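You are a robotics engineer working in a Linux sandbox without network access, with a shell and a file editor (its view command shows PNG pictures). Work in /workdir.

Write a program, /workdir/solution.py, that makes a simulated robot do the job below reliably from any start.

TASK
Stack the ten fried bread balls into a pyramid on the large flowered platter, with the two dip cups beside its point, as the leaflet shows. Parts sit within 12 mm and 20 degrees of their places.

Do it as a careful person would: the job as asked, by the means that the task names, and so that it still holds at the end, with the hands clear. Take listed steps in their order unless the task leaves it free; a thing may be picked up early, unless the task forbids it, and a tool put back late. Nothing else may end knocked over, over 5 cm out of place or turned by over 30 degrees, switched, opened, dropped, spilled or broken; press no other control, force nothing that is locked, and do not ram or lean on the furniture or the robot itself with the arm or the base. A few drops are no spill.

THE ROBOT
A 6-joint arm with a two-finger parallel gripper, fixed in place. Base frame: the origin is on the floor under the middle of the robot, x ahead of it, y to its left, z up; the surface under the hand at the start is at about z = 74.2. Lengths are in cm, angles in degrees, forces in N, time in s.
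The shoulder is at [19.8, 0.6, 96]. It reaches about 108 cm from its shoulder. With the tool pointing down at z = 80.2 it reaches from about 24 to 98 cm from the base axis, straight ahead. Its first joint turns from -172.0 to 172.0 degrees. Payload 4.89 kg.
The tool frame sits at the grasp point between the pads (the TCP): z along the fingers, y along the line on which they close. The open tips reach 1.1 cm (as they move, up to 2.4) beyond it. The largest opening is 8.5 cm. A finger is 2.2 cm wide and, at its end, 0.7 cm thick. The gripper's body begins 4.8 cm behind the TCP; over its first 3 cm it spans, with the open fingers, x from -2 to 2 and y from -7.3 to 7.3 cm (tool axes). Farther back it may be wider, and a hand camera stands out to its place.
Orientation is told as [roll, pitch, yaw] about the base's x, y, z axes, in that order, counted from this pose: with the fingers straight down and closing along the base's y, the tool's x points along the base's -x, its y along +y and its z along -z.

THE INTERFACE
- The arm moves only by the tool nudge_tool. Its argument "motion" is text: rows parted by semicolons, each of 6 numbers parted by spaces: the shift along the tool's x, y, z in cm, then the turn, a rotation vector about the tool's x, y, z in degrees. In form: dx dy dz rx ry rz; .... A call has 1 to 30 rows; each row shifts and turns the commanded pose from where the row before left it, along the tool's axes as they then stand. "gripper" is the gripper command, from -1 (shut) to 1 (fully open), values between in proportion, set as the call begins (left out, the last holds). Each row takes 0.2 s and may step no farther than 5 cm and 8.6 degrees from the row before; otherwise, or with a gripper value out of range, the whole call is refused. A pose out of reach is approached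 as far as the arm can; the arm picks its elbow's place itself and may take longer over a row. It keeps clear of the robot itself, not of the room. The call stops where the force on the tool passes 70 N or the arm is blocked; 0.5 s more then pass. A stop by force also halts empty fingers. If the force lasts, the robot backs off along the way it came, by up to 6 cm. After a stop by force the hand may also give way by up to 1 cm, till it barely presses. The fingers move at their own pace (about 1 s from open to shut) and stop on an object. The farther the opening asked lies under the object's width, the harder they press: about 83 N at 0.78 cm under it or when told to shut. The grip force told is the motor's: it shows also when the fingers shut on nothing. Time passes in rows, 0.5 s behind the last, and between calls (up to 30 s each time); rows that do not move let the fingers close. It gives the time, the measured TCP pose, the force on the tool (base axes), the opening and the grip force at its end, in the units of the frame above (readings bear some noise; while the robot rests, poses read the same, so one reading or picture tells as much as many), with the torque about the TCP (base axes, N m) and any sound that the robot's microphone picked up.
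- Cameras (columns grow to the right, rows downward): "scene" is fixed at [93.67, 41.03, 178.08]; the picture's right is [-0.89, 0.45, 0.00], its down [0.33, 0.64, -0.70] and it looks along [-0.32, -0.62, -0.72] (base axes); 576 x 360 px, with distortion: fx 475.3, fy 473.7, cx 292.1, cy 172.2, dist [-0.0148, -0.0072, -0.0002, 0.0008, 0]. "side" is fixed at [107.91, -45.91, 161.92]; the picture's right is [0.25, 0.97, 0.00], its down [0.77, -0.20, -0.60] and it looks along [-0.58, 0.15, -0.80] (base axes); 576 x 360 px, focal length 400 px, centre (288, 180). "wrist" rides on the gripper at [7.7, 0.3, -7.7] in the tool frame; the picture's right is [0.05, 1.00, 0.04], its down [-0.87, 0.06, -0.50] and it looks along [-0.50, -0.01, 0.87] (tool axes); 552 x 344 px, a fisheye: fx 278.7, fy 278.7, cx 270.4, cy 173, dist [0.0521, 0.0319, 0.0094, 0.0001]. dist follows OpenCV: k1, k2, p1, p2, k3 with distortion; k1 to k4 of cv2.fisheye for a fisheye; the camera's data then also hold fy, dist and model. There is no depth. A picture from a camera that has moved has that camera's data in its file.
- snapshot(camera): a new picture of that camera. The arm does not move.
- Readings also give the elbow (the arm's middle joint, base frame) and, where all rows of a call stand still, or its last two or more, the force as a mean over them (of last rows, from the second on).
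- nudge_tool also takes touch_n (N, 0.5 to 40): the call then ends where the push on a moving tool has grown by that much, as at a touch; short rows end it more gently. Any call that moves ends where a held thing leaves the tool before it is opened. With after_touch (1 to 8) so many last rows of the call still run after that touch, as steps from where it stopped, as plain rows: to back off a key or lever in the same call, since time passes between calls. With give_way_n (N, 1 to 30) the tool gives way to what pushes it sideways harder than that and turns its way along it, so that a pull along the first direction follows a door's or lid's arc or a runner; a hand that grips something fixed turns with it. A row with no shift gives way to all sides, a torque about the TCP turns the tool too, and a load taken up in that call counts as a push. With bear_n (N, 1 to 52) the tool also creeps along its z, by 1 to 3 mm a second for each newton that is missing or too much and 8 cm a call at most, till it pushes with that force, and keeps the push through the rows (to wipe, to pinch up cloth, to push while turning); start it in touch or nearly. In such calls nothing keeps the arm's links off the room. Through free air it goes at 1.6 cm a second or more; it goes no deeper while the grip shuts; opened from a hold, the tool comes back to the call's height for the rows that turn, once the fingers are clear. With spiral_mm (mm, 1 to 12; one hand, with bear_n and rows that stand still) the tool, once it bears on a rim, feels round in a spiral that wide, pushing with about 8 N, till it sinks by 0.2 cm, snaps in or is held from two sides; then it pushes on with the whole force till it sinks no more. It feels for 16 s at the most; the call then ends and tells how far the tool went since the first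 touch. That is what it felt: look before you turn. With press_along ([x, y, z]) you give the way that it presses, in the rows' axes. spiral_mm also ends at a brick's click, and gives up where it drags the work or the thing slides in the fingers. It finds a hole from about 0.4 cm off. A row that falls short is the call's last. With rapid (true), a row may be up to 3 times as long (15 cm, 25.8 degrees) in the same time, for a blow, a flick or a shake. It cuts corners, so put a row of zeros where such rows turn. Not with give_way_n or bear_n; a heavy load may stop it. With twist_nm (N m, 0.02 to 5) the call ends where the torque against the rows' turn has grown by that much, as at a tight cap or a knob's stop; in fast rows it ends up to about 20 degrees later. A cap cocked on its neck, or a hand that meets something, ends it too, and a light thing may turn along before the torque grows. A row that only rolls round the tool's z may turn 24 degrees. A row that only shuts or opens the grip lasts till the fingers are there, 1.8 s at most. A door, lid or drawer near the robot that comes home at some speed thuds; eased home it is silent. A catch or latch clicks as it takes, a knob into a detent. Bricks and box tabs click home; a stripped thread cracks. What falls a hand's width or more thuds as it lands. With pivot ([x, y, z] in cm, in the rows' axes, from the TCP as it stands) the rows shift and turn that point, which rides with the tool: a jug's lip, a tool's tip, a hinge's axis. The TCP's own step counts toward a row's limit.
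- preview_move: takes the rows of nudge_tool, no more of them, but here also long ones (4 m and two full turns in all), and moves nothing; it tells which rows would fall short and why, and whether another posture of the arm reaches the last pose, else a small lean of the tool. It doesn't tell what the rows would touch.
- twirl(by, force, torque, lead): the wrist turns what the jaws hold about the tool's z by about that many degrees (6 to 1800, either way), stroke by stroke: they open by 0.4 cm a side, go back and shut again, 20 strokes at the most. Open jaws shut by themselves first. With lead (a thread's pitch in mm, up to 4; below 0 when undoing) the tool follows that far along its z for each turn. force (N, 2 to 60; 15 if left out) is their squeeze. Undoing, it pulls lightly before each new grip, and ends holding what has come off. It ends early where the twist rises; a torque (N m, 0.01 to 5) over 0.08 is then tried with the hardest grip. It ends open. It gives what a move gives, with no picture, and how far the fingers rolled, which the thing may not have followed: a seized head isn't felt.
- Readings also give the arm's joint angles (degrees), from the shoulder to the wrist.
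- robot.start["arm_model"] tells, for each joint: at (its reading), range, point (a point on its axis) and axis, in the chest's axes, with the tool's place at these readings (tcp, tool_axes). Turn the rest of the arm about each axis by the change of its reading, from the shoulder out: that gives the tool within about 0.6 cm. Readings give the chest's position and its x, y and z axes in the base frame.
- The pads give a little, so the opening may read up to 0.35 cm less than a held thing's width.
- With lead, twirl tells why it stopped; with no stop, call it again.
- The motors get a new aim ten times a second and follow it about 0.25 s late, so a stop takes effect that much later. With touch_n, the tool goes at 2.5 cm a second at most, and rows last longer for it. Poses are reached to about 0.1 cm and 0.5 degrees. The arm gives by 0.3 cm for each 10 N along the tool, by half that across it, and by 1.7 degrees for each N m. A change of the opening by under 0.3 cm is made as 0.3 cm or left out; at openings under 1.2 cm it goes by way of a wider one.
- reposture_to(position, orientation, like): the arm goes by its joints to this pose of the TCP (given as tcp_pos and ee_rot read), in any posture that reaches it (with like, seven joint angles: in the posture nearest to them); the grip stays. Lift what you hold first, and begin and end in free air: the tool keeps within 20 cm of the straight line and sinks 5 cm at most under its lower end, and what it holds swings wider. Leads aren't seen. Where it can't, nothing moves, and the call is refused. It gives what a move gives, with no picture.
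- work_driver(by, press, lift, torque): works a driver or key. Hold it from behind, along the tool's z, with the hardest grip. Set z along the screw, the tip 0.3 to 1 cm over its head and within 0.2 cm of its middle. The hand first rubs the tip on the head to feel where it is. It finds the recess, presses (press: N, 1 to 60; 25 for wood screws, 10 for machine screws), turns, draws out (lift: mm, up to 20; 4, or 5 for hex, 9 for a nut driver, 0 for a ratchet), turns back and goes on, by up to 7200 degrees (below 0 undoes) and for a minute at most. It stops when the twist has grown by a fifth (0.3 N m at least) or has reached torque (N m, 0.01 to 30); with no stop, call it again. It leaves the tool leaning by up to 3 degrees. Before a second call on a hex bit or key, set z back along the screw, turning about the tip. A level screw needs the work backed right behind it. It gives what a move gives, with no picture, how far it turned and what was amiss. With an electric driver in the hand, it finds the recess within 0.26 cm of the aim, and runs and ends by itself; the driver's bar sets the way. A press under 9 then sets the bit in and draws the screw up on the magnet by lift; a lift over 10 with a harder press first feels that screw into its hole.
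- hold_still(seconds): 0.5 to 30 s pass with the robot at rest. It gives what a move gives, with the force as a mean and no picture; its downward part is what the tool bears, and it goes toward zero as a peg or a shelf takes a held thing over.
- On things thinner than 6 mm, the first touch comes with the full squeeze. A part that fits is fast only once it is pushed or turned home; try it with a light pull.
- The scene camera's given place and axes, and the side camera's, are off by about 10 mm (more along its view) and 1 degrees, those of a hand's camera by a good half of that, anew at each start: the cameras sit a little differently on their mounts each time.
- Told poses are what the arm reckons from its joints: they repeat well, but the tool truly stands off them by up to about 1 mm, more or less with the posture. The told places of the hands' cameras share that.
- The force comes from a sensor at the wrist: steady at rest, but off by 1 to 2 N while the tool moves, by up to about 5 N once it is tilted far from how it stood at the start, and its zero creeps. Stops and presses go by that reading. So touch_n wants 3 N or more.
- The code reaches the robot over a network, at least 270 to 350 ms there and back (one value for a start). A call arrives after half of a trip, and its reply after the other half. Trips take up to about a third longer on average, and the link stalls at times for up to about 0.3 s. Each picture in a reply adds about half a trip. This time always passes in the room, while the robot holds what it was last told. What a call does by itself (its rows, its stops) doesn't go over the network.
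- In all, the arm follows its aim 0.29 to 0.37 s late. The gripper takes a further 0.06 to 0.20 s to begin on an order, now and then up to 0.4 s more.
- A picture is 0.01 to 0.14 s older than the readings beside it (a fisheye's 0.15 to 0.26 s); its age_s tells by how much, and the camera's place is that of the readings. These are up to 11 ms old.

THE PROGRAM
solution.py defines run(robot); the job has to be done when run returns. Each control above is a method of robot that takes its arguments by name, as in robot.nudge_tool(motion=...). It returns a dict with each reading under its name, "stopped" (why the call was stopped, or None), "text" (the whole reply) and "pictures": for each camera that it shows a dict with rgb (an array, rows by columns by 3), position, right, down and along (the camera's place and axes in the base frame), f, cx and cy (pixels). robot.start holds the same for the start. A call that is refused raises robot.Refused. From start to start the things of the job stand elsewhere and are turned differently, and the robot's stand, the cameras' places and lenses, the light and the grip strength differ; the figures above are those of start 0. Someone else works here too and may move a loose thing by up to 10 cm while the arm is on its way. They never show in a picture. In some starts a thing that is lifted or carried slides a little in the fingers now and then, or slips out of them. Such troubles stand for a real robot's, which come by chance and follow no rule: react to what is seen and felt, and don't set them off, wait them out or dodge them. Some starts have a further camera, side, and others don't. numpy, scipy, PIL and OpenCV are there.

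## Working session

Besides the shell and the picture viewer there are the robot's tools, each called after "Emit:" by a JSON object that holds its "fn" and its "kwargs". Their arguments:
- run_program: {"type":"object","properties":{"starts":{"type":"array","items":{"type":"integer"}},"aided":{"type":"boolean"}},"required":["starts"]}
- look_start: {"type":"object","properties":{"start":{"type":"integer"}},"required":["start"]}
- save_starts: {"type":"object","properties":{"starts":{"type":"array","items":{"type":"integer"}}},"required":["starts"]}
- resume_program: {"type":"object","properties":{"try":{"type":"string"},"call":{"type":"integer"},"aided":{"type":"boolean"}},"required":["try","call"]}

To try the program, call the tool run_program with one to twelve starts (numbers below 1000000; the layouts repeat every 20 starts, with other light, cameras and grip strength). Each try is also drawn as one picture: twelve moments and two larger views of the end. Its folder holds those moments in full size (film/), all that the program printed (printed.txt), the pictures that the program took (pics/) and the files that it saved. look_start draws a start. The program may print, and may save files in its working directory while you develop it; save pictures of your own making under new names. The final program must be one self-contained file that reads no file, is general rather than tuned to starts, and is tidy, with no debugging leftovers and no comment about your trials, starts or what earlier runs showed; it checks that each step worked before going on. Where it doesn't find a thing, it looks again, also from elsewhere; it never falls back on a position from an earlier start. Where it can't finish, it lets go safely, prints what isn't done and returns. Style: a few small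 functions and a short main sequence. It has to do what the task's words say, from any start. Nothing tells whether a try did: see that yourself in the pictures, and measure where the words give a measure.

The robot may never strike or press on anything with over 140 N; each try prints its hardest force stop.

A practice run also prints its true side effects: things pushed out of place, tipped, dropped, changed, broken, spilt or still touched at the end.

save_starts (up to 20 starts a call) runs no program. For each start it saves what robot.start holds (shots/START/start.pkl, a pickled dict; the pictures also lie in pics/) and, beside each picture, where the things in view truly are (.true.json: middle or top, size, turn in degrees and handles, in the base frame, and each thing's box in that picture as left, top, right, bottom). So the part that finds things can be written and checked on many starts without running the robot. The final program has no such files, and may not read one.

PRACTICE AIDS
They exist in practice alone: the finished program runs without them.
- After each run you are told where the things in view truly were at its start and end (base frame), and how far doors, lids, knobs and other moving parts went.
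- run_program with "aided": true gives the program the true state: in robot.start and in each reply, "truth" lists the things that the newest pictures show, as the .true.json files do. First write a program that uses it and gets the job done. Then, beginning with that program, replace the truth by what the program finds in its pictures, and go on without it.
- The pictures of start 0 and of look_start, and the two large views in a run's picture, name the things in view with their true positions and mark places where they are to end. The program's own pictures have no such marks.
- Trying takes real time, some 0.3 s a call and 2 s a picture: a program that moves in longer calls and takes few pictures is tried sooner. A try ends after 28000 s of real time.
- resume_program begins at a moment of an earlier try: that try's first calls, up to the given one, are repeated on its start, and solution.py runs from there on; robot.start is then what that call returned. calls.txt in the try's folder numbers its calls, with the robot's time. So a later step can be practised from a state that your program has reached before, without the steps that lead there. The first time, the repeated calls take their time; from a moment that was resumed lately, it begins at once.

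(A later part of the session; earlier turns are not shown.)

```bash
cd /workdir && sed -n 1,400p dev/main.py
```

```text
"""Stack ten bread balls into a pyramid on the flowered platter, with the dip cups beside its point.

The platter is inspected before every move, and the first empty place in the leaflet's order is
filled. After any setback the hand is emptied and the counter is surveyed anew.
Lengths are in cm, angles in degrees; a pose is (x, y, z, roll, pitch, yaw) as the robot tells it.
"""
from collections import namedtuple

import cv2
import numpy as np
from numpy.linalg import norm
from scipy.ndimage import gaussian_filter1d, map_coordinates
from scipy.optimize import least_squares, minimize
from scipy.spatial import cKDTree
from scipy.spatial.transform import Rotation

MOST_MOVES, MOST_SETBACKS = 70, 8  # in all, and in a row


class Setback(Exception):
    """A step did not work out, or things are not where they were seen."""


# ---------------------------------------------------------------- geometry

UP = np.array([0.0, 0.0, 1.0])
LIFT = np.array([0.0, 0.0, 1.0, 0.0, 0.0, 0.0])
FINGERS_DOWN = Rotation.from_euler("y", 180, degrees=True)
SHOULDER = np.array([6.0, 0.0, 96.0])  # on the first joint's axis
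WRIST, WRIST_REACH = np.array([0.0, 0.0, -24.2]), 89.5
ROUGH_COUNTER_Z = 74.2


def unit(vector):
    return vector / norm(vector, axis=-1, keepdims=True)


def polar(angle, length=1.0):
    return length * np.array([np.cos(np.radians(angle)), np.sin(np.radians(angle)), 0.0])


def apart(a, b):
    return norm(a[:2] - b[:2])


def bearing(point):
    return np.degrees(np.arctan2(point[1] - SHOULDER[1], point[0] - SHOULDER[0]))


def nearest_turn(angle, wanted, period=360):
    return wanted + (angle - wanted + period / 2) % period - period / 2


def within_range(pose):
    """The same pose, its yaw counted so that the wrist can turn to it."""
    return np.r_[pose[:5], nearest_turn(pose[5], bearing(pose) - 13)]


def attitude(pose):
    return Rotation.from_euler("xyz", pose[3:], degrees=True) * FINGERS_DOWN


def pose_for(target, offset, angles):
    """The pose with `target` at `offset` in the tool frame, leaning outward if reach demands it."""
    upright = Rotation.from_euler("xyz", angles, degrees=True)
    for lean in range(50):
        turn = Rotation.from_rotvec(polar(bearing(target) - 90, lean), degrees=True) * upright
        tool = turn * FINGERS_DOWN
        if norm(target + tool.apply(WRIST - offset) - SHOULDER) < WRIST_REACH:
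            return np.r_[target - tool.apply(offset), turn.as_euler("xyz", degrees=True)]
    raise Setback("a place is out of reach")


# ---------------------------------------------------------------- the leaflet
# In platter widths: x to the right, y to the back, z above the middle of a ball on the platter.

BALL_SIZE, SPACING, LAYER_RISE = 0.163, 0.170, 0.1345
MIDDLE = np.array([0.0, 0.081, 0.0])
Place = namedtuple("Place", "kind at heading needs")


def ball_place(angle, ring, layer, *needs):
    at = MIDDLE + polar(angle, ring * SPACING / np.sqrt(3)) + layer * LAYER_RISE * UP
    return Place("ball", at, angle, set(needs))


PLACES = [
    ball_place(90, 1, 0), ball_place(210, 1, 0), ball_place(330, 1, 0),
    ball_place(30, 2, 0, 0, 2), ball_place(150, 2, 0, 0, 1), ball_place(270, 2, 0, 1, 2),
    ball_place(30, 1, 1, 0, 2, 3), ball_place(150, 1, 1, 0, 1, 4), ball_place(270, 1, 1, 1, 2, 5),
    ball_place(90, 0, 2, 6, 7, 8),
    Place("red cup", np.array([-0.227, -0.219, 0.033]), 40, set()),
    Place("green cup", np.array([0.227, -0.219, 0.033]), 140, set()),
]

# A ball's centre is its middle, a cup's the middle of its rim. In ball widths: the centre's height
# over a ball's, the radius of its coloured patch, its top and its foot. In cm: how far beyond the
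# TCP it is held, and how far off it may sit.
Shape = namedtuple("Shape", "height radius top foot hold slack")
CUP = Shape(0.1, 0.45, 0.0, 0.7, 0.3, 0.7)
SHAPES = {"ball": Shape(0.0, 0.52, 0.5, 0.5, 1.3, 0.5), "red cup": CUP, "green cup": CUP}

# The purple marks on the platter's border: x, y, radius.
FLOWERS = np.array([
    [-270, 459, 23], [5, 461, 12], [-83, 429, 31], [75, 399, 32], [-397, 392, 16],
    [-323, 400, 12], [383, 359, 15], [-205, 359, 11], [-34, 325, 12], [-419, 288, 38],
    [410, 260, 45], [-398, 71, 30], [326, 33, 11], [-460, 4, 12], [463, -8, 11],
    [-325, -34, 11], [402, -75, 34], [-409, -260, 44], [423, -295, 46], [33, -326, 12],
    [-381, -358, 15], [204, -361, 11], [-70, -399, 31], [396, -397, 17], [321, -402, 12],
    [83, -428, 32], [269, -460, 21], [-7, -461, 12]]) / 1000


# ---------------------------------------------------------------- pictures

class View:
    """A picture with its camera; `mount` corrects the camera's told place and axes."""

    def __init__(self, picture, mount):
        self.picture = picture
        self.remount(mount)
        self.lens = np.array([[picture["f"], 0, picture["cx"]],
                              [0, picture.get("fy", picture["f"]), picture["cy"]], [0, 0, 1.0]])
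        self.dist = np.array(picture.get("dist", np.zeros(5)), float)
        self.fisheye = picture.get("model") == "fisheye"
        rgb = picture["rgb"].astype(np.float32)
        red, green, blue = cv2.GaussianBlur(rgb, (0, 0), 0.8).transpose(2, 0, 1)
        purple = (0.7 * np.minimum(red, blue) + 0.3 * blue - green) / ((red + green + blue) / 3 + 40)
        r, g, b = np.log(red + 8), np.log(green + 8), np.log(blue + 8)
        self.tints = {"ball": r - b, "red cup": r - g, "green cup": 1.5 * g - 0.5 * r - b,
                      "platter": cv2.GaussianBlur(np.clip(purple, 0, 0.3), (0, 0), 1.0),
                      "red": r - g, "yellow": g - b, "grey": rgb[..., :2].mean(2)}

    def remount(self, mount):
        axes = np.array([self.picture[name] for name in ("right", "down", "along")], float)
        self.origin = np.array(self.picture["position"], float) + mount[:3] @ axes
        self.axes = Rotation.from_rotvec(mount[3:], degrees=True).as_matrix() @ axes

    def pixels(self, points):
        local = (points - self.origin) @ self.axes.T
        aside = np.maximum(norm(local[..., :2], axis=-1), 1e-9)
        angle = np.arctan2(aside, local[..., 2])
        if self.fisheye:
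            bent = angle * np.polyval([*self.dist[::-1], 1], angle ** 2)
        else:
            slope = np.tan(np.minimum(angle, 1.0))
            bent = slope * np.polyval([*self.dist[[4, 1, 0]], 1], slope ** 2)
        flat = local[..., :2] * (bent / aside)[..., None]
        return flat * self.lens.diagonal()[:2] + self.lens[:2, 2]

    def ray(self, column, row):
        undistort = cv2.fisheye.undistortPoints if self.fisheye else cv2.undistortPoints
        flat = undistort(np.array([[[column, row]]], float), self.lens, self.dist)
        return unit(np.append(flat, 1) @ self.axes)

    def sample(self, tint, points, outside=np.nan):
        at = self.pixels(points)
        return map_coordinates(self.tints[tint], [at[..., 1], at[..., 0]], order=1, cval=outside)


def grid(xs, ys, z=0.0):
    return np.stack(np.broadcast_arrays(xs[:, None], ys, z), -1)


def contrast(grey, fine, coarse):
    return cv2.GaussianBlur(grey, (0, 0), fine) / (cv2.GaussianBlur(grey, (0, 0), coarse) + 5) - 1


# ---------------------------------------------------------------- finding the platter
# A platter is (x, y, yaw, width).

def on_platter(platter, z, points):
    x, y, yaw, width = platter
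    return [x, y, z] + width * points @ np.array([polar(yaw), polar(yaw + 90), UP])


def rim_share(points):
    """How far out points in platter widths lie: 0 in the middle, 1 on the rounded square rim."""
    return norm(2 * points[..., :2], 4, axis=-1)


def border_pattern():
    """Points on the platter's rising border, and how purple each of them is."""
    points = grid(*[np.arange(-0.5, 0.5, 0.008)] * 2)
    points = points[(rim_share(points) > 0.6) & (rim_share(points) < 0.97)]
    points[:, 2] = 0.05 * np.clip((rim_share(points) - 0.72) / 0.28, 0, 1)
    outside = (norm(points[:, None, :2] - FLOWERS[:, :2], axis=2) - FLOWERS[:, 2]).min(1)
    return points, 1 / (1 + np.exp(outside / 0.005))


BORDER, BORDER_PURPLE = border_pattern()


def search_platter(view, floor):
    """The best coarse match of the flowers anywhere on the counter: (score, platter)."""
    ground = grid(np.arange(-20, 120, 0.5), np.arange(-110, 110, 0.5), floor + 0.6)
    seen = cv2.GaussianBlur(view.sample("platter", ground, 0), (0, 0), 1.0)
    seen += np.random.default_rng(0).normal(0, 0.005, seen.shape).astype(np.float32)
    window = grid(*[np.arange(-32, 33) * 0.5] * 2)[..., None, :2]
    spread = FLOWERS[:, 2] ** 2 / 2 + 0.00125
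    best = (-1,)
    for width in (25, 27, 29):
        for yaw in range(0, 180, 8):
            marks = on_platter((0, 0, yaw, width), 0, FLOWERS)[:, :2]
            blots = np.exp(-((window - marks) ** 2).sum(-1) / width ** 2 / spread)
            drawn = (blots @ (FLOWERS[:, 2] ** 2 / spread)).astype(np.float32)
            _, score, _, (j, i) = cv2.minMaxLoc(cv2.matchTemplate(seen, drawn, cv2.TM_CCOEFF_NORMED))
            middle = ground[i + 32, j + 32, :2]
            best = max(best, (score, *middle, nearest_turn(yaw, bearing(middle) - 90, 180), width))
    return best[0], np.array(best[1:])


def platter_match(view, floor, platter):
    seen = view.sample("platter", on_platter(platter, floor, BORDER))
    shown = ~np.isnan(seen)
    if shown.sum() < 500 or not seen[shown].any():
        return 0.0
    return np.corrcoef(seen[shown], BORDER_PURPLE[shown])[0, 1]


def platter_has_moved(view, floor, platter):
    beside = [platter_match(view, floor, platter + np.r_[polar(angle), 0]) for angle in range(0, 360, 45)]
    return platter_match(view, floor, platter) < max(0.4, *beside)


def fit_platter(view, floor, guess):
    simplex = guess + np.r_[np.zeros((1, 4)), np.diag([0.5, 0.5, 3, 0.8])]
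    fit = minimize(lambda platter: -platter_match(view, floor, platter), guess, method="Nelder-Mead",
                   options=dict(initial_simplex=simplex, xatol=0.01, fatol=1e-4))
    return -fit.fun, fit.x


# ---------------------------------------------------------------- finding round things

SPOKES = np.array([polar(angle)[:2] for angle in range(0, 360, 6)])
Round = namedtuple("Round", "centre radius share hue")


def fit_circle(points, tolerance):
    """The circle of about unit radius through most points: middle, radius, points on it."""
    rows, sums = np.c_[2 * points, np.ones(len(points))], (points ** 2).sum(1)
    picks = np.random.default_rng(0).integers(len(points), size=(150, 3))
    fits = (np.linalg.pinv(rows[picks]) @ sums[picks][..., None])[..., 0]
    for _ in range(3):
        radii = np.sqrt(np.abs(fits[:, 2] + (fits[:, :2] ** 2).sum(1)))
        misses = np.abs(norm(points - fits[:, None, :2], axis=2) - radii[:, None])
        best = np.argmin(np.minimum(misses, tolerance).sum(1) + 99 * (np.abs(radii - 1) > 0.25))
        middle, on_it = fits[best, :2], misses[best] < tolerance
        fits = np.linalg.lstsq(rows[on_it], sums[on_it], rcond=None)[0][None]
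    return middle, radii[best], on_it.sum()


def trace(view, kind, guess, radius):
    """Fit the outline of a ball, or of the sauce in a cup, that is at the height of `guess`."""
    centre, spoke = guess, np.arange(len(SPOKES))
    for play in (0.57, 0.32):
        normal = unit(view.origin - centre) if kind == "ball" else UP
        across = unit(np.cross(normal, view.axes[1]))
        plane = radius * np.array([across, np.cross(normal, across)])
        rings = np.arange(1 - play, 1 + play, 0.01)[:, None, None] * SPOKES
        tint = view.sample(kind, centre + rings @ plane)
        step = np.nan_to_num(gaussian_filter1d(tint, 2.5, axis=0, order=1))[12:-12].argmin(0) + 12
        inner = np.median(np.nan_to_num(tint[0]))
        outer = np.minimum(tint[step + 6, spoke], tint[step + 12, spoke])
        edge = outer < np.minimum(tint[step - 12, spoke], inner) - max(0.15, 0.22 * inner)
        if edge.sum() < 12:
            return None
        pixel = norm(centre - view.origin) / view.lens[0, 0] / radius
        middle, scale, count = fit_circle(rings[step, spoke][edge], max(0.04, 0.8 * pixel))
        if not 0.6 < scale < 1.4:
            return None
        centre, radius = centre + middle @ plane, radius * scale
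    hue = [np.median(view.sample(name, centre + 0.5 * SPOKES @ plane, 0)) for name in ("red", "yellow")]
    depth = (guess[2] - view.origin[2]) / (centre[2] - view.origin[2])
    return Round(view.origin + depth * (centre - view.origin), depth * radius, count / len(SPOKES), hue)


def spot(view, kind, z, radius):
    """All round patches with the tint of `kind` that have about this radius at height z."""
    tint = cv2.medianBlur(view.tints[kind], 5)
    tried, found = [], []
    for level in np.arange(1.5, 0.2, -0.12):
        inset = cv2.distanceTransform((tint > level).astype(np.uint8), cv2.DIST_L2, 5)
        peaks = (inset > 4) & (inset < 100) & (inset == cv2.dilate(inset, np.ones((11, 11))))
        for row, column in np.argwhere(peaks):
            ray = view.ray(column, row)
            distance = (z - view.origin[2]) / min(ray[2], -0.01)
            guess = view.origin + distance * ray
            if (ray[2] > -0.5 or not 0.55 < inset[row, column] * distance / view.lens[0, 0] / radius < 1.3
                    or any(apart(guess, other) < 0.3 * radius for other in tried)
                    or any(apart(guess, other.centre) < radius for other in found)):
                continue
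            tried.append(guess)
            patch = trace(view, kind, guess, radius)
            if (patch and patch.share >= 0.4 and 0.8 < patch.radius / radius < 1.22
                    and all(apart(patch.centre, other.centre) > radius for other in found)):
                found.append(patch)
    return found


def has_colour(kind, hue, ball_hue):
    """Colours are judged against that of the balls, as the camera's cast is not known."""
    (red, yellow), (ball_red, ball_yellow) = hue, ball_hue
    if kind == "ball":
        return (np.abs(red - ball_red) < 0.18) & (yellow > 0.5 * ball_yellow)
    if kind == "red cup":
        return red > ball_red + 0.2
    return (red < ball_red - 0.3) & (yellow - red / 2 > 0.3)


def relief(left, right, centre, ball_hue):
    """Points on ball-coloured surfaces above the level of `centre`, from a level stereo pair."""
    along, cell = unit((right.origin - left.origin) * [1, 1, 0]), 0.07
    ground = grid(np.arange(-17, 17, cell), np.arange(-21, 17, cell))
    ground = centre + ground @ np.array([np.cross(UP, along), along, UP])
    pair = [np.clip(128 + 250 * contrast(view.sample("grey", ground, 0), 0.7, 6), 0, 255).astype(np.uint8)
            for view in (left, right)]
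    matcher = cv2.StereoSGBM_create(-4, 64, 5, P1=200, P2=1600, disp12MaxDiff=1, uniquenessRatio=10,
                                    preFilterCap=63, mode=cv2.STEREO_SGBM_MODE_HH)
    shift = np.maximum(matcher.compute(*pair) / 16 * cell, 0)
    hue = [cv2.blur(left.sample(name, ground, 0), (5, 5)) for name in ("red", "yellow")]
    crust = cv2.erode(has_colour("ball", hue, ball_hue).astype(np.uint8), np.ones((5, 5)))
    rise = shift / (shift + norm(right.origin - left.origin))
    return (ground + rise[..., None] * (left.origin - ground))[(shift > 0) & (crust > 0)]


def spheres(points, radius):
    """The centres of the spheres of this radius that show well in a relief."""
    points = points[np.unique(np.round(points / 0.2), axis=0, return_index=True)[1]]
    random, centres = np.random.default_rng(0), []
    while len(points) > 50:
        patches = points[cKDTree(points).query(random.choice(points, 200), 40)[1]]
        middles = patches.mean(1)
        normals = np.linalg.svd(patches - middles[:, None], full_matrices=False)[2][:, 2]
        guesses = middles - radius * normals * np.sign(normals[:, 2:])
        votes = (np.abs(norm(points - guesses[:, None], axis=2) - radius) < 0.2).sum(1)
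        if votes.max() < 60:
            break
        centre = guesses[votes.argmax()]
        for _ in range(2):
            skin = points[np.abs(norm(points - centre, axis=1) - radius) < 0.3]
            centre = least_squares(lambda c: norm(skin - c, axis=1) - radius, centre,
                                   loss="cauchy", f_scale=0.07).x
        above = norm(points - centre, axis=1) - radius
        if (np.abs(above) < 0.15).sum() > 35 * radius ** 2:
            centres.append(centre)
        points = points[above > 0.3]
    return centres


def has_slid(before, after, centre):
    """Whether the crust of the ball held at `centre` has shifted between two wrist pictures."""
    at = tuple(after.pixels(centre))
    old, new = [cv2.getRectSubPix(contrast(view.tints["grey"], 1, 5), (side, side), at)
                for view, side in ((before, 51), (after, 91))]
    _, score, _, corner = cv2.minMaxLoc(cv2.matchTemplate(new, old, cv2.TM_CCOEFF_NORMED))
    return score < 0.3 or norm(np.subtract(corner, 20)) > 4


# ---------------------------------------------------------------- the hand

FULL_OPENING, SHORTEST_STROKE, GENTLE_FORCE, STILL = 8.5, 0.3, 3.0, np.zeros(6)
SIGHT = np.array([-0.26, 0.0, 0.966])  # a line of sight past the fingers, in the tool frame
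HAND_OUTLINE = np.array([[x * sx, y * sy, z] for sx in (1, -1) for sy in (1, -1) for x, y, z in (
    (1.1, 3.0, 1.9), (1.1, 3.7, 1.9), (0, 3.7, 1.9), (0, 4.6, -0.5), (0, 6, -2.5), (2, 7.3, -4.8))])
Load = namedtuple("Load", "kind origin offset grasp")


class Hand:
    def __init__(self, robot):
        self.robot, self.reading, self.load = robot, robot.start, None
        self.squeeze = 0.25
        camera = robot.start["pictures"]["wrist"]["position"]
        self.camera = attitude(self.pose).inv().apply(camera - self.pose[:3])

    @property
    def pose(self):
        return np.r_[self.reading["tcp_pos"], self.reading["ee_rot"]].astype(float)

    @property
    def opening(self):
        return self.reading["grip_width"]

    def send(self, rows, **options):
        """Run these rows; tell why the robot stopped short, if it did."""
        for first in range(0, len(rows), 30):
            motion = "; ".join(" ".join(f"{v:.4f}" for v in row) for row in rows[first:first + 30])
            self.reading = self.robot.nudge_tool(motion=motion, **options)
            if self.reading["stopped"]:
                break
        return self.reading["stopped"]

    def move(self, *waypoints, step=4.0, rest=2, **options):
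        """Go through these poses in straight lines."""
        corners = [within_range(pose) for pose in (self.pose, *waypoints)]
        path = corners[:1]
        for a, b in zip(corners, corners[1:]):
            count = int(max(norm((b - a)[:3]) / step, norm((b - a)[3:]) / 6.5)) + 1
            path += list(np.linspace(a, b, count + 1)[1:])
        rows = [np.r_[attitude(a).inv().apply((b - a)[:3]),
                      (attitude(a).inv() * attitude(b)).as_rotvec(degrees=True)]
```

```bash
cd /workdir && sed -n 401,800p dev/main.py
```

```text
                for a, b in zip(path, path[1:])]
        if self.send(rows + [STILL] * rest, **options):
            raise Setback(self.reading["stopped"])

    def travel(self, goal, clear_z):
        """Go up, across and down again, so that the way across is no lower than `clear_z`."""
        self.move(*[pose + LIFT * max(clear_z - pose[2], 0) for pose in (self.pose, goal)], goal)

    def upward_force(self, seconds):
        self.reading = self.robot.hold_still(seconds=seconds)
        return self.reading.get("mean force", self.reading["wrist_force"])[2]

    def touch_down(self, z):
        """Sink by millimetres to about this height, until the load is borne.

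        A firm seat pushes back hard; one that gives way pushes with a force that ebbs at rest.
        """
        forces = [self.upward_force(0.5)]
        for _ in range(20):
            self.send([np.r_[attitude(self.pose).inv().apply(-0.1 * UP), 0, 0, 0], STILL])
            forces.append(self.upward_force(1.5))
            height = self.pose[2] - z
            if height < -0.4 or forces[-1] - min(forces[-3:]) > 1.3 + 2 * max(height, 0):
                return
            if height < 0.3 and forces[-1] - self.upward_force(5) > 0.12:
                return

    def open_to(self, opening):
        self.send([STILL] * 2, gripper=float(np.clip(2 * opening / FULL_OPENING - 1, -1, 1)))

    def stroke(self, way):
        """Open (1) or close (-1) by the shortest stroke, to which a shorter order is rounded up."""
        self.open_to(self.opening + way * (SHORTEST_STROKE - 0.03))

    def grip_force(self):
        return np.mean([self.robot.hold_still(seconds=0.5)["grip_force"] for _ in range(3)])

    def close_on(self, width, squeeze):
        """Close in the shortest strokes, as a longer one strikes hard, and give the grip force."""
        strokes = int(squeeze / SHORTEST_STROKE + 1.6)
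        self.open_to(width - squeeze + strokes * SHORTEST_STROKE)
        for _ in range(strokes):
            if self.opening > width - squeeze + 0.2:
                self.stroke(-1)
        return self.grip_force()

    def grip_gently(self, width):
        """Take a soft thing, learning the squeeze that holds it far short of denting it."""
        squeeze = self.squeeze
        for _ in range(4):
            force = self.close_on(width, squeeze)
            squeeze = np.clip(squeeze + 0.05 * (GENTLE_FORCE - force), 0.18, 0.8)
            if force > 0.7 * GENTLE_FORCE:
                self.squeeze = min(squeeze, self.squeeze + 0.08)
                break
        return force > 0.4 * GENTLE_FORCE

    def grip_firmly(self, width):
        for squeeze in (-0.15, 0.2, 0.5):
            self.open_to(width - squeeze)
        return self.grip_force() > 8

    def holds(self):
        if self.load and self.grip_force() < 0.4:
            self.load = None
        return self.load is not None

    def let_go(self, width):
        """Ease the fingers off a thing of this width, and open them fully only above it."""
        self.load = None
        for _ in range(4):
            if self.opening < width + 0.35:
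                self.stroke(1)
        self.move(self.pose + 5 * LIFT, step=1.5, rest=1)
        self.open_to(FULL_OPENING)


# ---------------------------------------------------------------- what is where

class Scene:
    """What has been seen, and the ways of looking for it."""

    def __init__(self, hand):
        self.hand, self.mount, self.calibrated = hand, np.zeros(6), False
        self.level = ROUGH_COUNTER_Z + 2.6  # of the middle of a ball on a plate, until it is measured
        self.size = 4.4  # of a ball or cup, likewise
        self.platter = self.ball_hue = None
        self.loose, self.served = {kind: [] for kind in SHAPES}, {kind: [] for kind in SHAPES}
        self.filled, self.vacated, self.setbacks = set(), [], 0

    @property
    def floor(self):
        return self.level - self.size / 2

    @property
    def sway(self):
        """After setbacks in a row, things are viewed and grasped from other sides."""
        return (0, 0, 1, -1)[self.setbacks % 4]

    def point(self, at):
        return on_platter(self.platter, self.level, at)

    def is_served(self, centre):
        x, y, yaw, width = self.platter
        return rim_share(np.array([polar(yaw), polar(yaw + 90)]) @ (centre - [x, y, 0]) / width) < 1

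    def view(self, camera="wrist"):
        picture = self.hand.robot.snapshot(camera=camera)["pictures"][camera]
        return View(picture, self.mount * (camera == "wrist"))

    def viewpoint(self, target, distance, turn=0, pitch=12):
        angles = (0, pitch - 7 * self.sway, bearing(target) + turn)
        return pose_for(target, self.hand.camera + distance * SIGHT, angles)

    def look(self, pose):
        self.hand.travel(pose, self.level + 14)
        return self.view()

    def outlines(self, view, kind, raised=0.0):
        shape = SHAPES[kind]
        return spot(view, kind, self.level + raised + shape.height * self.size, shape.radius * self.size)

    def see(self, view, kind, raised=0.0, share=0.4):
        return [patch.centre for patch in self.outlines(view, kind, raised)
                if patch.share >= share and has_colour(kind, patch.hue, self.ball_hue)]

    def sweep(self, about):
        """Views of the counter to both sides of a point."""
        spread = 12 + 4 * self.sway
        for side, inward in ((3, 0), (1, 0), (-1, 0), (-3, 0), (-3, 20), (-1, 20), (1, 20), (3, 20)):
            target = SHOULDER + polar(bearing(about) + side * spread, max(apart(about, SHOULDER) - inward, 30))
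            yield self.look(self.viewpoint(np.r_[target[:2], self.level], 40))

    def glances(self):
        for camera in self.hand.robot.start["pictures"]:
            yield self.view(camera)
        yield from self.sweep(SHOULDER + polar(bearing(self.hand.pose), 55))

    def find_platter(self):
        for glance in self.glances():
            score, rough = search_platter(glance, self.floor)
            if score > 0.5 and apart(rough, SHOULDER) < WRIST_REACH:
                view = self.look(self.viewpoint(np.r_[rough[:2], self.level], 38, pitch=5))
                score, platter = fit_platter(view, self.floor, search_platter(view, self.floor)[1])
                if score > 0.55:
                    self.platter = platter
                    return
        raise Setback("the platter is not to be seen")

    def gather(self, views, kind):
        """The things of a kind off the platter on which two views agree."""
        seen = [centre for view in views for centre in self.see(view, kind, share=0.55)]
        things = []
        while seen:
            group = max(([c for c in seen if apart(c, seed) < 2.2] for seed in seen), key=len)
            if len(group) < 2:
                break
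            things.append(np.median(group, 0))
            seen = [centre for centre in seen if apart(centre, things[-1]) > 3.2]
        return [centre for centre in things if not self.is_served(centre)]

    def calibrate(self, views):
        """Learn the balls' colour, and from views round them their height and the camera's mount."""
        hues = [patch.hue for view in views for patch in self.outlines(view, "ball") if patch.share > 0.6]
        self.ball_hue = np.median(hues, 0) if hues else None
        balls = np.array(self.gather(views, "ball") if hues else [])
        if len(balls) < 3:
            raise Setback("the balls are not to be seen")
        nearest = min(balls, key=lambda ball: apart(ball, SHOULDER))
        plate = balls[norm(balls - nearest, axis=1) < 20].mean(0)
        stations = ((26, -70, 0), (22, -30, 15), (24, 0, -20), (30, 35, 10), (22, 70, -5))
        views = views + [self.look(self.viewpoint(plate, *station)) for station in stations]
        sightings = []
        for view in views:
            seen = np.reshape(self.see(view, "ball", share=0.6), (-1, 3))
            gaps = norm(seen[:, None] - balls, axis=2)
            known = gaps.min(1) < 2.5
            sightings.append((view, gaps.argmin(1)[known], view.pixels(seen[known])))

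        def misses(x):
            centres = np.c_[x[7:].reshape(-1, 2), np.full(len(balls), x[6])]
            for view in views:
                view.remount(x[:6])
            errors = [(view.pixels(centres[which]) - at).ravel() for view, which, at in sightings]
            return np.concatenate(errors + [0.3 * x[:6]])

        guess = np.r_[self.mount, self.level, balls[:, :2].ravel()]
        fit = least_squares(misses, guess, loss="soft_l1", f_scale=0.4).x
        if np.percentile(np.abs(misses(fit)), 80) > 1 or sum(len(s[1]) for s in sightings[-5:]) < 10:
            raise Setback("the views of the balls disagree")
        shadow = 0.2  # an outline takes in a little of the dark under the ball
        self.mount, self.level, self.calibrated = fit[:6], fit[6] + shadow, True

    def survey(self):
        self.find_platter()
        views = list(self.sweep(self.platter))
        if not self.calibrated:
            self.size = BALL_SIZE * self.platter[3]
            self.calibrate(views)
        self.loose = {kind: self.gather(views, kind) for kind in SHAPES}

    def inspect(self):
        """Measure the platter and all that is on it."""
        pose = self.viewpoint(self.point(MIDDLE / 2), 27)
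        aside = np.r_[polar(pose[5] + 90, 2.5), 0, 0, 0]
        left, right = self.look(pose + aside), self.look(pose - aside)
        match, platter = fit_platter(left, self.floor, self.platter)
        if match < 0.55:
            raise Setback("the platter has moved")
        self.platter, self.size = platter, BALL_SIZE * platter[3]
        balls = spheres(relief(left, right, self.point(np.zeros(3)), self.ball_hue), self.size / 2)
        seen = {"ball": [ball for ball in balls  # only in the pyramid can a ball lie high
                         if ball[2] < self.level + 1.5 or apart(ball, self.point(MIDDLE)) < 1.5 * self.size]}
        for kind in ("red cup", "green cup"):
            seen[kind] = self.see(left, kind, 0.5) or self.see(right, kind, 0.5)
        self.served = {kind: list(filter(self.is_served, seen[kind])) for kind in SHAPES}

    def empty_places(self):
        self.filled = set()
        for i, place in enumerate(PLACES):
            at, slack = self.point(place.at), SHAPES[place.kind].slack
            if any(apart(c, at) < slack and abs(c[2] - at[2]) < 0.8 for c in self.served[place.kind]):
                self.filled.add(i)
        for i, place in reversed(list(enumerate(PLACES))):
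            if i in self.filled and place.at[2] > 0:
                self.filled |= place.needs  # what bears a ball is there, though hidden
            elif not place.needs <= self.filled:
                self.filled.discard(i)  # a corner would be in the fingers' way
        return [place for i, place in enumerate(PLACES) if i not in self.filled]

    def strays(self, kind):
        """The things of a kind that are on the platter but not in a place."""
        places = [self.point(PLACES[i].at) for i in self.filled]
        return [c for c in self.served[kind] if all(norm(c - at) > self.size / 2 for at in places)]

    def spare_place(self, load):
        """Where a load can be left: a ball on a free spot of a plate, a cup where it came from."""
        things = sum(self.loose.values(), [])
        free = [at for at in self.vacated if all(apart(at, thing) > 1.2 * self.size for thing in things)]
        if load.kind != "ball" or not free:
            return load.origin
        return min(free, key=lambda at: (apart(at, SHOULDER) > WRIST_REACH - 2, apart(at, self.hand.pose)))


# ---------------------------------------------------------------- moving things

def best_grasp(scene, kind, centre):
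    """The grasp that leaves the hand most room, with its camera toward the robot: (room, pose)."""
    things = sum([*scene.loose.values(), *scene.served.values()], [])
    others = np.reshape([thing for thing in things if norm(thing - centre) > scene.size / 2], (-1, 3))

    def room(pose):
        outline = pose[:3] + attitude(pose).apply(np.vstack([HAND_OUTLINE, scene.hand.camera + 2 * UP]))
        gaps = norm(outline[:, None] - others, axis=2) - scene.size / 2
        return min(gaps.min(initial=1.2), outline[:, 2].min() - scene.floor + 0.5)

    turns = sorted(range(-90, 90, 6), key=lambda turn: abs(turn - 30 * scene.sway))
    poses = [pose_for(centre, SHAPES[kind].hold * UP, (0, 0, bearing(scene.platter) + turn)) for turn in turns]
    best = max(poses, key=room)
    return room(best), best


def measure(scene, kind, centre):
    """Look straight down on a loose thing, for its exact centre."""
    for seen in scene.see(scene.look(scene.viewpoint(centre, 18, pitch=15)), kind):
        if apart(seen, centre) < 2.0:
            return seen
    raise Setback(f"the {kind} is not where it was")


def pick_up(hand, scene, kind, centre):
    """Bring the fingertips just over a thing, see that it is still there, and take hold of it."""
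    shape, loose = SHAPES[kind], not scene.is_served(centre)
    _, grasp = best_grasp(scene, kind, centre)
    hand.open_to(scene.size + 1.3)
    over = grasp + (shape.top * scene.size + 2.6 - shape.hold) * LIFT
    hand.travel(over, grasp[2] + 6 if loose else scene.level + 14)
    if loose:
        patch = trace(scene.view(), kind, centre, shape.radius * scene.size)
        if not patch or patch.share < 0.35 or apart(patch.centre, centre) > 0.7:
            raise Setback(f"the {kind} has moved")
    hand.move(grasp + 0.3 * LIFT, step=1.0, touch_n=5)
    hand.move(grasp)
    grip = hand.grip_gently if kind == "ball" else hand.grip_firmly
    if not grip(scene.size):
        raise Setback(f"the fingers missed the {kind}")
    hand.load = Load(kind, centre, shape.hold * UP, grasp)
    scene.loose[kind] = [other for other in scene.loose[kind] if apart(other, centre) > 2.0]
    if loose and kind == "ball":
        scene.vacated.append(centre)


def carry(hand, scene, *waypoints):
    """Bring the load over the last waypoint, just high enough to clear what lies on the way."""
    size, shape = scene.size, SHAPES[hand.load.kind]
    corners = [within_range(pose) for pose in (hand.pose, *waypoints)]
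    path = np.vstack([np.linspace(a, b, int(apart(a, b) / 2) + 2) for a, b in zip(corners, corners[1:])])
    for pose in path:
        tops = [ball[2] + size / 2 for ball in scene.served["ball"] if apart(ball, pose) < 1.75 * size]
        tops.append(scene.level + (shape.height + shape.top) * size)
        pose[2] = max(tops) + 1.3 + shape.foot * size + shape.hold
    hand.move(*path, step=2.2)


def set_down(hand, scene, pose):
    hand.move(np.r_[pose[:2], hand.pose[2], pose[3:]], pose + 1.0 * LIFT, step=1.0, touch_n=5)
    hand.move(pose + 0.55 * LIFT, step=0.2)
    hand.touch_down(pose[2])
    hand.let_go(scene.size)


def put_aside(hand, scene):
    """Leave the load on a spare place, turned only about the upright."""
    load, centre = hand.load, scene.spare_place(hand.load)
    pose = pose_for(centre, load.offset, load.grasp[3:] + UP * (bearing(centre) - bearing(load.origin)))
    carry(hand, scene, pose)
    set_down(hand, scene, pose)
    scene.loose[load.kind].append(centre)


def serve(hand, scene, place):
    """Put the load in its place, unless it has slid or the platter has moved on the way."""
    load, gripped = hand.load, scene.view()
    yaw = scene.platter[2] + place.heading
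    if load.kind == "ball":
        route, yaw = [place.at], nearest_turn(yaw, bearing(scene.platter), 180)
    else:
        route = [place.at * [1, 2.5, 1], place.at]  # from the front, clear of the pyramid
    poses = [pose_for(scene.point(at), load.offset, (0, 0, yaw)) for at in route]
    carry(hand, scene, *poses)
    view = scene.view()
    if load.kind == "ball" and has_slid(gripped, view, hand.pose[:3] - load.offset):
        raise Setback("the ball has slid in the fingers")
    if platter_has_moved(view, scene.floor, scene.platter):
        raise Setback("the platter has moved")
    set_down(hand, scene, poses[-1])


def fill(hand, scene, place):
    """Make one move toward filling a place. Strays go first, so that the platter is clear."""
    kind, strays = place.kind, scene.strays(place.kind)
    if strays:
        centre = max(strays, key=lambda stray: stray[2] + best_grasp(scene, kind, stray)[0])
    elif scene.loose[kind]:
        centre = measure(scene, kind, min(scene.loose[kind], key=lambda thing: apart(thing, SHOULDER)))
    else:
        raise Setback(f"no {kind} is to be seen")
    pick_up(hand, scene, kind, centre)
    leaning = norm(hand.load.grasp[3:5]) > 0.5
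    if leaning or len(strays) > 1:
        put_aside(hand, scene)
    else:
        serve(hand, scene, place)


def empty_hand(hand, scene):
    if hand.holds():
        put_aside(hand, scene)
    elif hand.opening < FULL_OPENING - 1:
        hand.let_go(scene.size)


def withdraw(hand, scene):
    """End with the hand empty and well above everything."""
    for _ in range(3):
        try:
            empty_hand(hand, scene)
            return hand.move(hand.pose + LIFT * max(scene.level + 28 - hand.pose[2], 0))
        except (Setback, hand.robot.Refused) as trouble:
            print("Trouble in withdrawing:", trouble)


def run(robot):
    hand = Hand(robot)
    scene, empty = Scene(hand), PLACES
    for move in range(MOST_MOVES):
        try:
            if move == 0 or scene.setbacks:
                empty_hand(hand, scene)
                scene.survey()
            scene.inspect()
            empty = scene.empty_places()
            if empty:
                fill(hand, scene, empty[0])
            scene.setbacks = 0
        except (Setback, robot.Refused) as trouble:
            print("Looking again:", trouble)
            scene.setbacks += 1
        if not empty or scene.setbacks == MOST_SETBACKS:
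            break
    withdraw(hand, scene)
    if empty:
        print("Not done. Not in place:", ", ".join(place.kind for place in empty))
    else:
        print("The pyramid and both cups are in place.")
```

```bash
cd /workdir && cat dev/wrap.py dev/drop.py dev/lg.sh dev/sum.sh; cat dev/pics.py dev/t5.py
```

```text
# ======== dev wrapper
import sys, time, traceback, contextlib
np.set_printoptions(precision=2, suppress=True, linewidth=200)
_T = dict(things=[], platter=None, n=0, D=None)
def _things(nm): return [t for t in _T['things'] if nm in t['name']]
_NM = {'ball': 'bread ball', 'red cup': 'tomato', 'green cup': 'mint'}
def _near(kind, p):
    L = _things(_NM[kind])
    if not L: return np.full(3, np.nan), None
    c = lambda t: np.array(t['centre'], float) if kind == 'ball' else np.r_[t['centre'][:2], t['foot_top_z'][1]]
    t = min(L, key=lambda t: norm(c(t) - p)); return c(t), t['tilt']
class _Proxy:
    def __init__(s, r): s.r = r; s.start = r.start; s.Refused = r.Refused; s.calls = 0; s.take(r.start); s.trace = []
    def take(s, q):
        T = q.get('truth')
        if T:
            _T['things'] = T['things'] if isinstance(T, dict) else T
            for t in _things('flowered'): _T['platter'] = np.array([*t['centre'][:2], t['yaw'], t['size'][0]])
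            for t in _things('bread ball'): _T['D'] = t['size'][0]
    def snapshot(s, **k):
        s.calls += 1; q = s.r.snapshot(**k); s.take(q); return q
    def hold_still(s, **k):
        s.calls += 1; q = s.r.hold_still(**k); q = dict(q, held=k['seconds']); s.trace.append(q); s.clock = q['clock']; return q
    def nudge_tool(s, **k):
        s.calls += 1; q = s.r.nudge_tool(**k); s.trace.append(dict(q, asked=k.get('gripper'))); s.clock = q['clock']
        snd = [l for l in q['text'].split('\n') if 'sound' in l.lower() or 'heard' in l.lower()]
        if snd: print('   SOUND', s.calls, snd)
        return q
def _after(owner, name, hook):
    f = owner[name] if isinstance(owner, dict) else getattr(owner, name)
    def g(*a, **k):
        _P.trace = []
        out = f(*a, **k)
        try: hook(out, *a, **k)
        except Exception: traceback.print_exc(file=sys.stdout)
        return out
    owner.__setitem__(name, g) if isinstance(owner, dict) else setattr(owner, name, g)
def _h_survey(o, s):
    print('SURVEY call', _P.calls, {k: len(v) for k, v in s.loose.items()}, 'level %.2f' % s.level, 'mount', s.mount, 'hue', s.ball_hue)
def _h_inspect(o, s):
    E = [min([c - s.point(PLACES[i].at) for c in s.served[PLACES[i].kind]], key=norm) for i in sorted(s.filled)]
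    print('INSPECT call', _P.calls, 't %.0f' % _P.clock, 'filled', len(s.filled), 'strays', [np.round(c, 1).tolist() for k in SHAPES for c in s.strays(k)],
          'off', ' '.join('%.0f' % (10 * norm(e[:2])) if norm(e) < 2 else '-' for e in E), 'platter', s.platter)
def _h_measure(o, s, kind, centre):
    print('   look', kind, 'shift', (o - centre)[:2])
def _h_trace(o, v, kind, c, r):
    if sys._getframe(2).f_code.co_name == 'pick_up': print('   last', o and '%.2f/%.2f' % (apart(o.centre, c), o.share))
def _h_close(o, h, w):
    print('   grip', ' '.join('%.2f%s' % (q['grip_width'] - w, '!' if q['stopped'] else '') for q in _P.trace if q.get('asked') is not None),
          'F %.1f' % np.mean([q['grip_force'] for q in _P.trace[-4:]]), 'max', max(q['grip_force'] for q in _P.trace), 'sq %.2f' % h.squeeze, 'pose', h.pose, 'r %.1f' % apart(h.pose, SHOULDER))
def _h_down(o, h, z):
    Q = [q for q in _P.trace if 'held' in q]; f = lambda q: q.get('mean force', q['wrist_force'])[2]
    print('   down call', _P.calls, ''.join('(%.2f)' % (f(q) - f(p)) if q['held'] > 2 else ' %.2f:%.1f' % (q['tcp_pos'][2] - z, f(q) - f(Q[0])) for p, q in zip(Q, Q[1:])), 'gf', Q[-1]['grip_force'])
_run = run
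def run(robot):
    global _P
    _P = _Proxy(robot)
    if not _T['n']:
        _T['n'] = 1; G = globals()
        _after(Scene, 'survey', _h_survey); _after(Scene, 'empty_places', _h_inspect); _after(G, 'measure', _h_measure); _after(G, 'trace', _h_trace)
        _after(Hand, 'grip_gently', _h_close); _after(Hand, 'grip_firmly', _h_close); _after(Hand, 'touch_down', _h_down)
    t0 = time.process_time()
    with open('log.txt', 'w') as f, contextlib.redirect_stdout(f):
        try: _run(_P)
        except Exception: traceback.print_exc(file=sys.stdout)
        print('END calls', _P.calls, 'cpu %.0f' % (time.process_time() - t0))


# ======== dev: let the ball fall part way along some carries
_move, _carries = Hand.move, [0]
def _dropping(self, *w, **k):
    if k.get('step') == 2.2 and self.load.kind == 'ball':
        _carries[0] += 1
        share = {2: .38, 6: .45, 11: .55}.get(_carries[0])
        if share:
            n = int(share * len(w)); _move(self, *w[:n], **k); print('   DROP at', self.pose[:3])
            return _move(self, *w[n:], gripper=float(2 * (self.opening + .9) / 8.5 - 1), **k)
    return _move(self, *w, **k)
Hand.move = _dropping
#!/bin/bash
sed -E 's/; the commanded pos.*//; s/mount.*//; s/platter \[.*//; s/ +/ /g; s/look (ball|red cup|green cup) shift.*//; s/^ last.*//; s/pose \[.*\] r/r/' /workdir/runs/$1/log.txt | tr '\n' ' ' | sed -E 's/ +/ /g; s/INSPECT call/\nI/g' | sed -n "$2"
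#!/bin/bash
for d in /workdir/runs/$1_start*; do f=$d/log.txt; echo "== $(basename $d) $(tail -2 $f | cut -c1-50| tr '\n' ' ')"; grep -oE "(Looking again|Trouble|SOUND|Traceback).*" $f | cut -c1-80 | sed 's/Looking again//' | tr '\n' ';'; python3 - $f <<'Q'
import re,sys
t=open(sys.argv[1]).read()
print(' filled',*re.findall(r'filled (\d+)',t))
print('   F',*['%s%s'%(a,'/'+b if float(b)>float(a)+2 else '') for a,b in re.findall(r'F ([\d.]+) max ([\d.]+)',t)],'sq',*re.findall(r'sq ([\d.-]+)',t)[-1:],'!',t.count('!'))
L=[tuple(map(float,x)) for x in re.findall(r'last ([\d.]+)/([\d.]+)',t)]
print('   last max %.2f min share %.2f'%(max(a for a,b in L),min(b for a,b in L)),'down',*re.findall(r'(\S+) gf',t))
Q
done
import json,glob,numpy as np,cv2
from PIL import Image
def index(run):
    d=f'/workdir/runs/{run}'
    calls=[int(l.split()[0]) for l in open(d+'/calls.txt') if 'snapshot' in l]
    files=sorted([f for f in glob.glob(d+'/pics/*.png') if not f.split('/')[-1].startswith('000_')],key=lambda f:int(f.split('/')[-1].split('_')[0]))
    return dict(zip(calls[-len(files):] if len(files)<len(calls) and 0 else calls,files))
def pic(run,call):
    I=index(run); c=max(k for k in I if k<=call); f=I[c]
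    p=json.load(open(f[:-4]+'.json')); p['rgb']=np.array(Image.open(f).convert('RGB')); return p
def sheet(items,cols=3,out='/workdir/dev/z.jpg'):
    ims=[]
    for run,c in items:
        im=cv2.resize(pic(run,c)['rgb'],(552,344)); cv2.putText(im,f'{run[4:]} {c}',(4,16),0,.55,(255,255,0),2); ims.append(im)
    while len(ims)%cols: ims.append(ims[0]*0)
    Image.fromarray(np.vstack([np.hstack(ims[i:i+cols]) for i in range(0,len(ims),cols)])).save(out,quality=85)
import re,sys
from pics import *
from main import *
np.set_printoptions(precision=2,suppress=True,linewidth=200)
def setup(run):
    t=open(f'/workdir/runs/{run}/log.txt').read()
    level=float(re.search(r'level ([\d.]+)',t).group(1)); mount=np.array(re.search(r'mount \[(.*?)\]',t).group(1).split(),float)
    ins=[int(c) for c in re.findall(r'INSPECT call (\d+)',t)]
    v=View(pic(run,ins[0]-2),mount); m,p=fit_platter(v,level-2.2,search_platter(v,level-2.2)[1]); floor=level-BALL_SIZE*p[3]/2
    m,p=fit_platter(v,floor,p)
    return level,floor,mount,ins,m,p
if __name__=='__main__':
  for run in ['010_start%d'%s for s in (42,43,44,46,48,49,53,54)]+['009_start%d'%s for s in (41,50,51,59)]:
    level,floor,mount,ins,m,p=setup(run); I=sorted(index(run)); out=[]
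    for a,b in zip(ins,ins[1:]):
        cs=[c for c in I if a<c<b-2]
        if len(cs)<4: continue
        v=View(pic(run,cs[3]),mount)
        if v.origin[2]>level+26: continue
        m0=platter_match(v,floor,p)
        ring=max(platter_match(v,floor,p+np.r_[polar(x,1.0),0]) for x in range(0,360,45))
        out.append('%.2f/%.2f'%(m0,ring))
    print(run,'%.2f'%m,' '.join(out[:14]))
```

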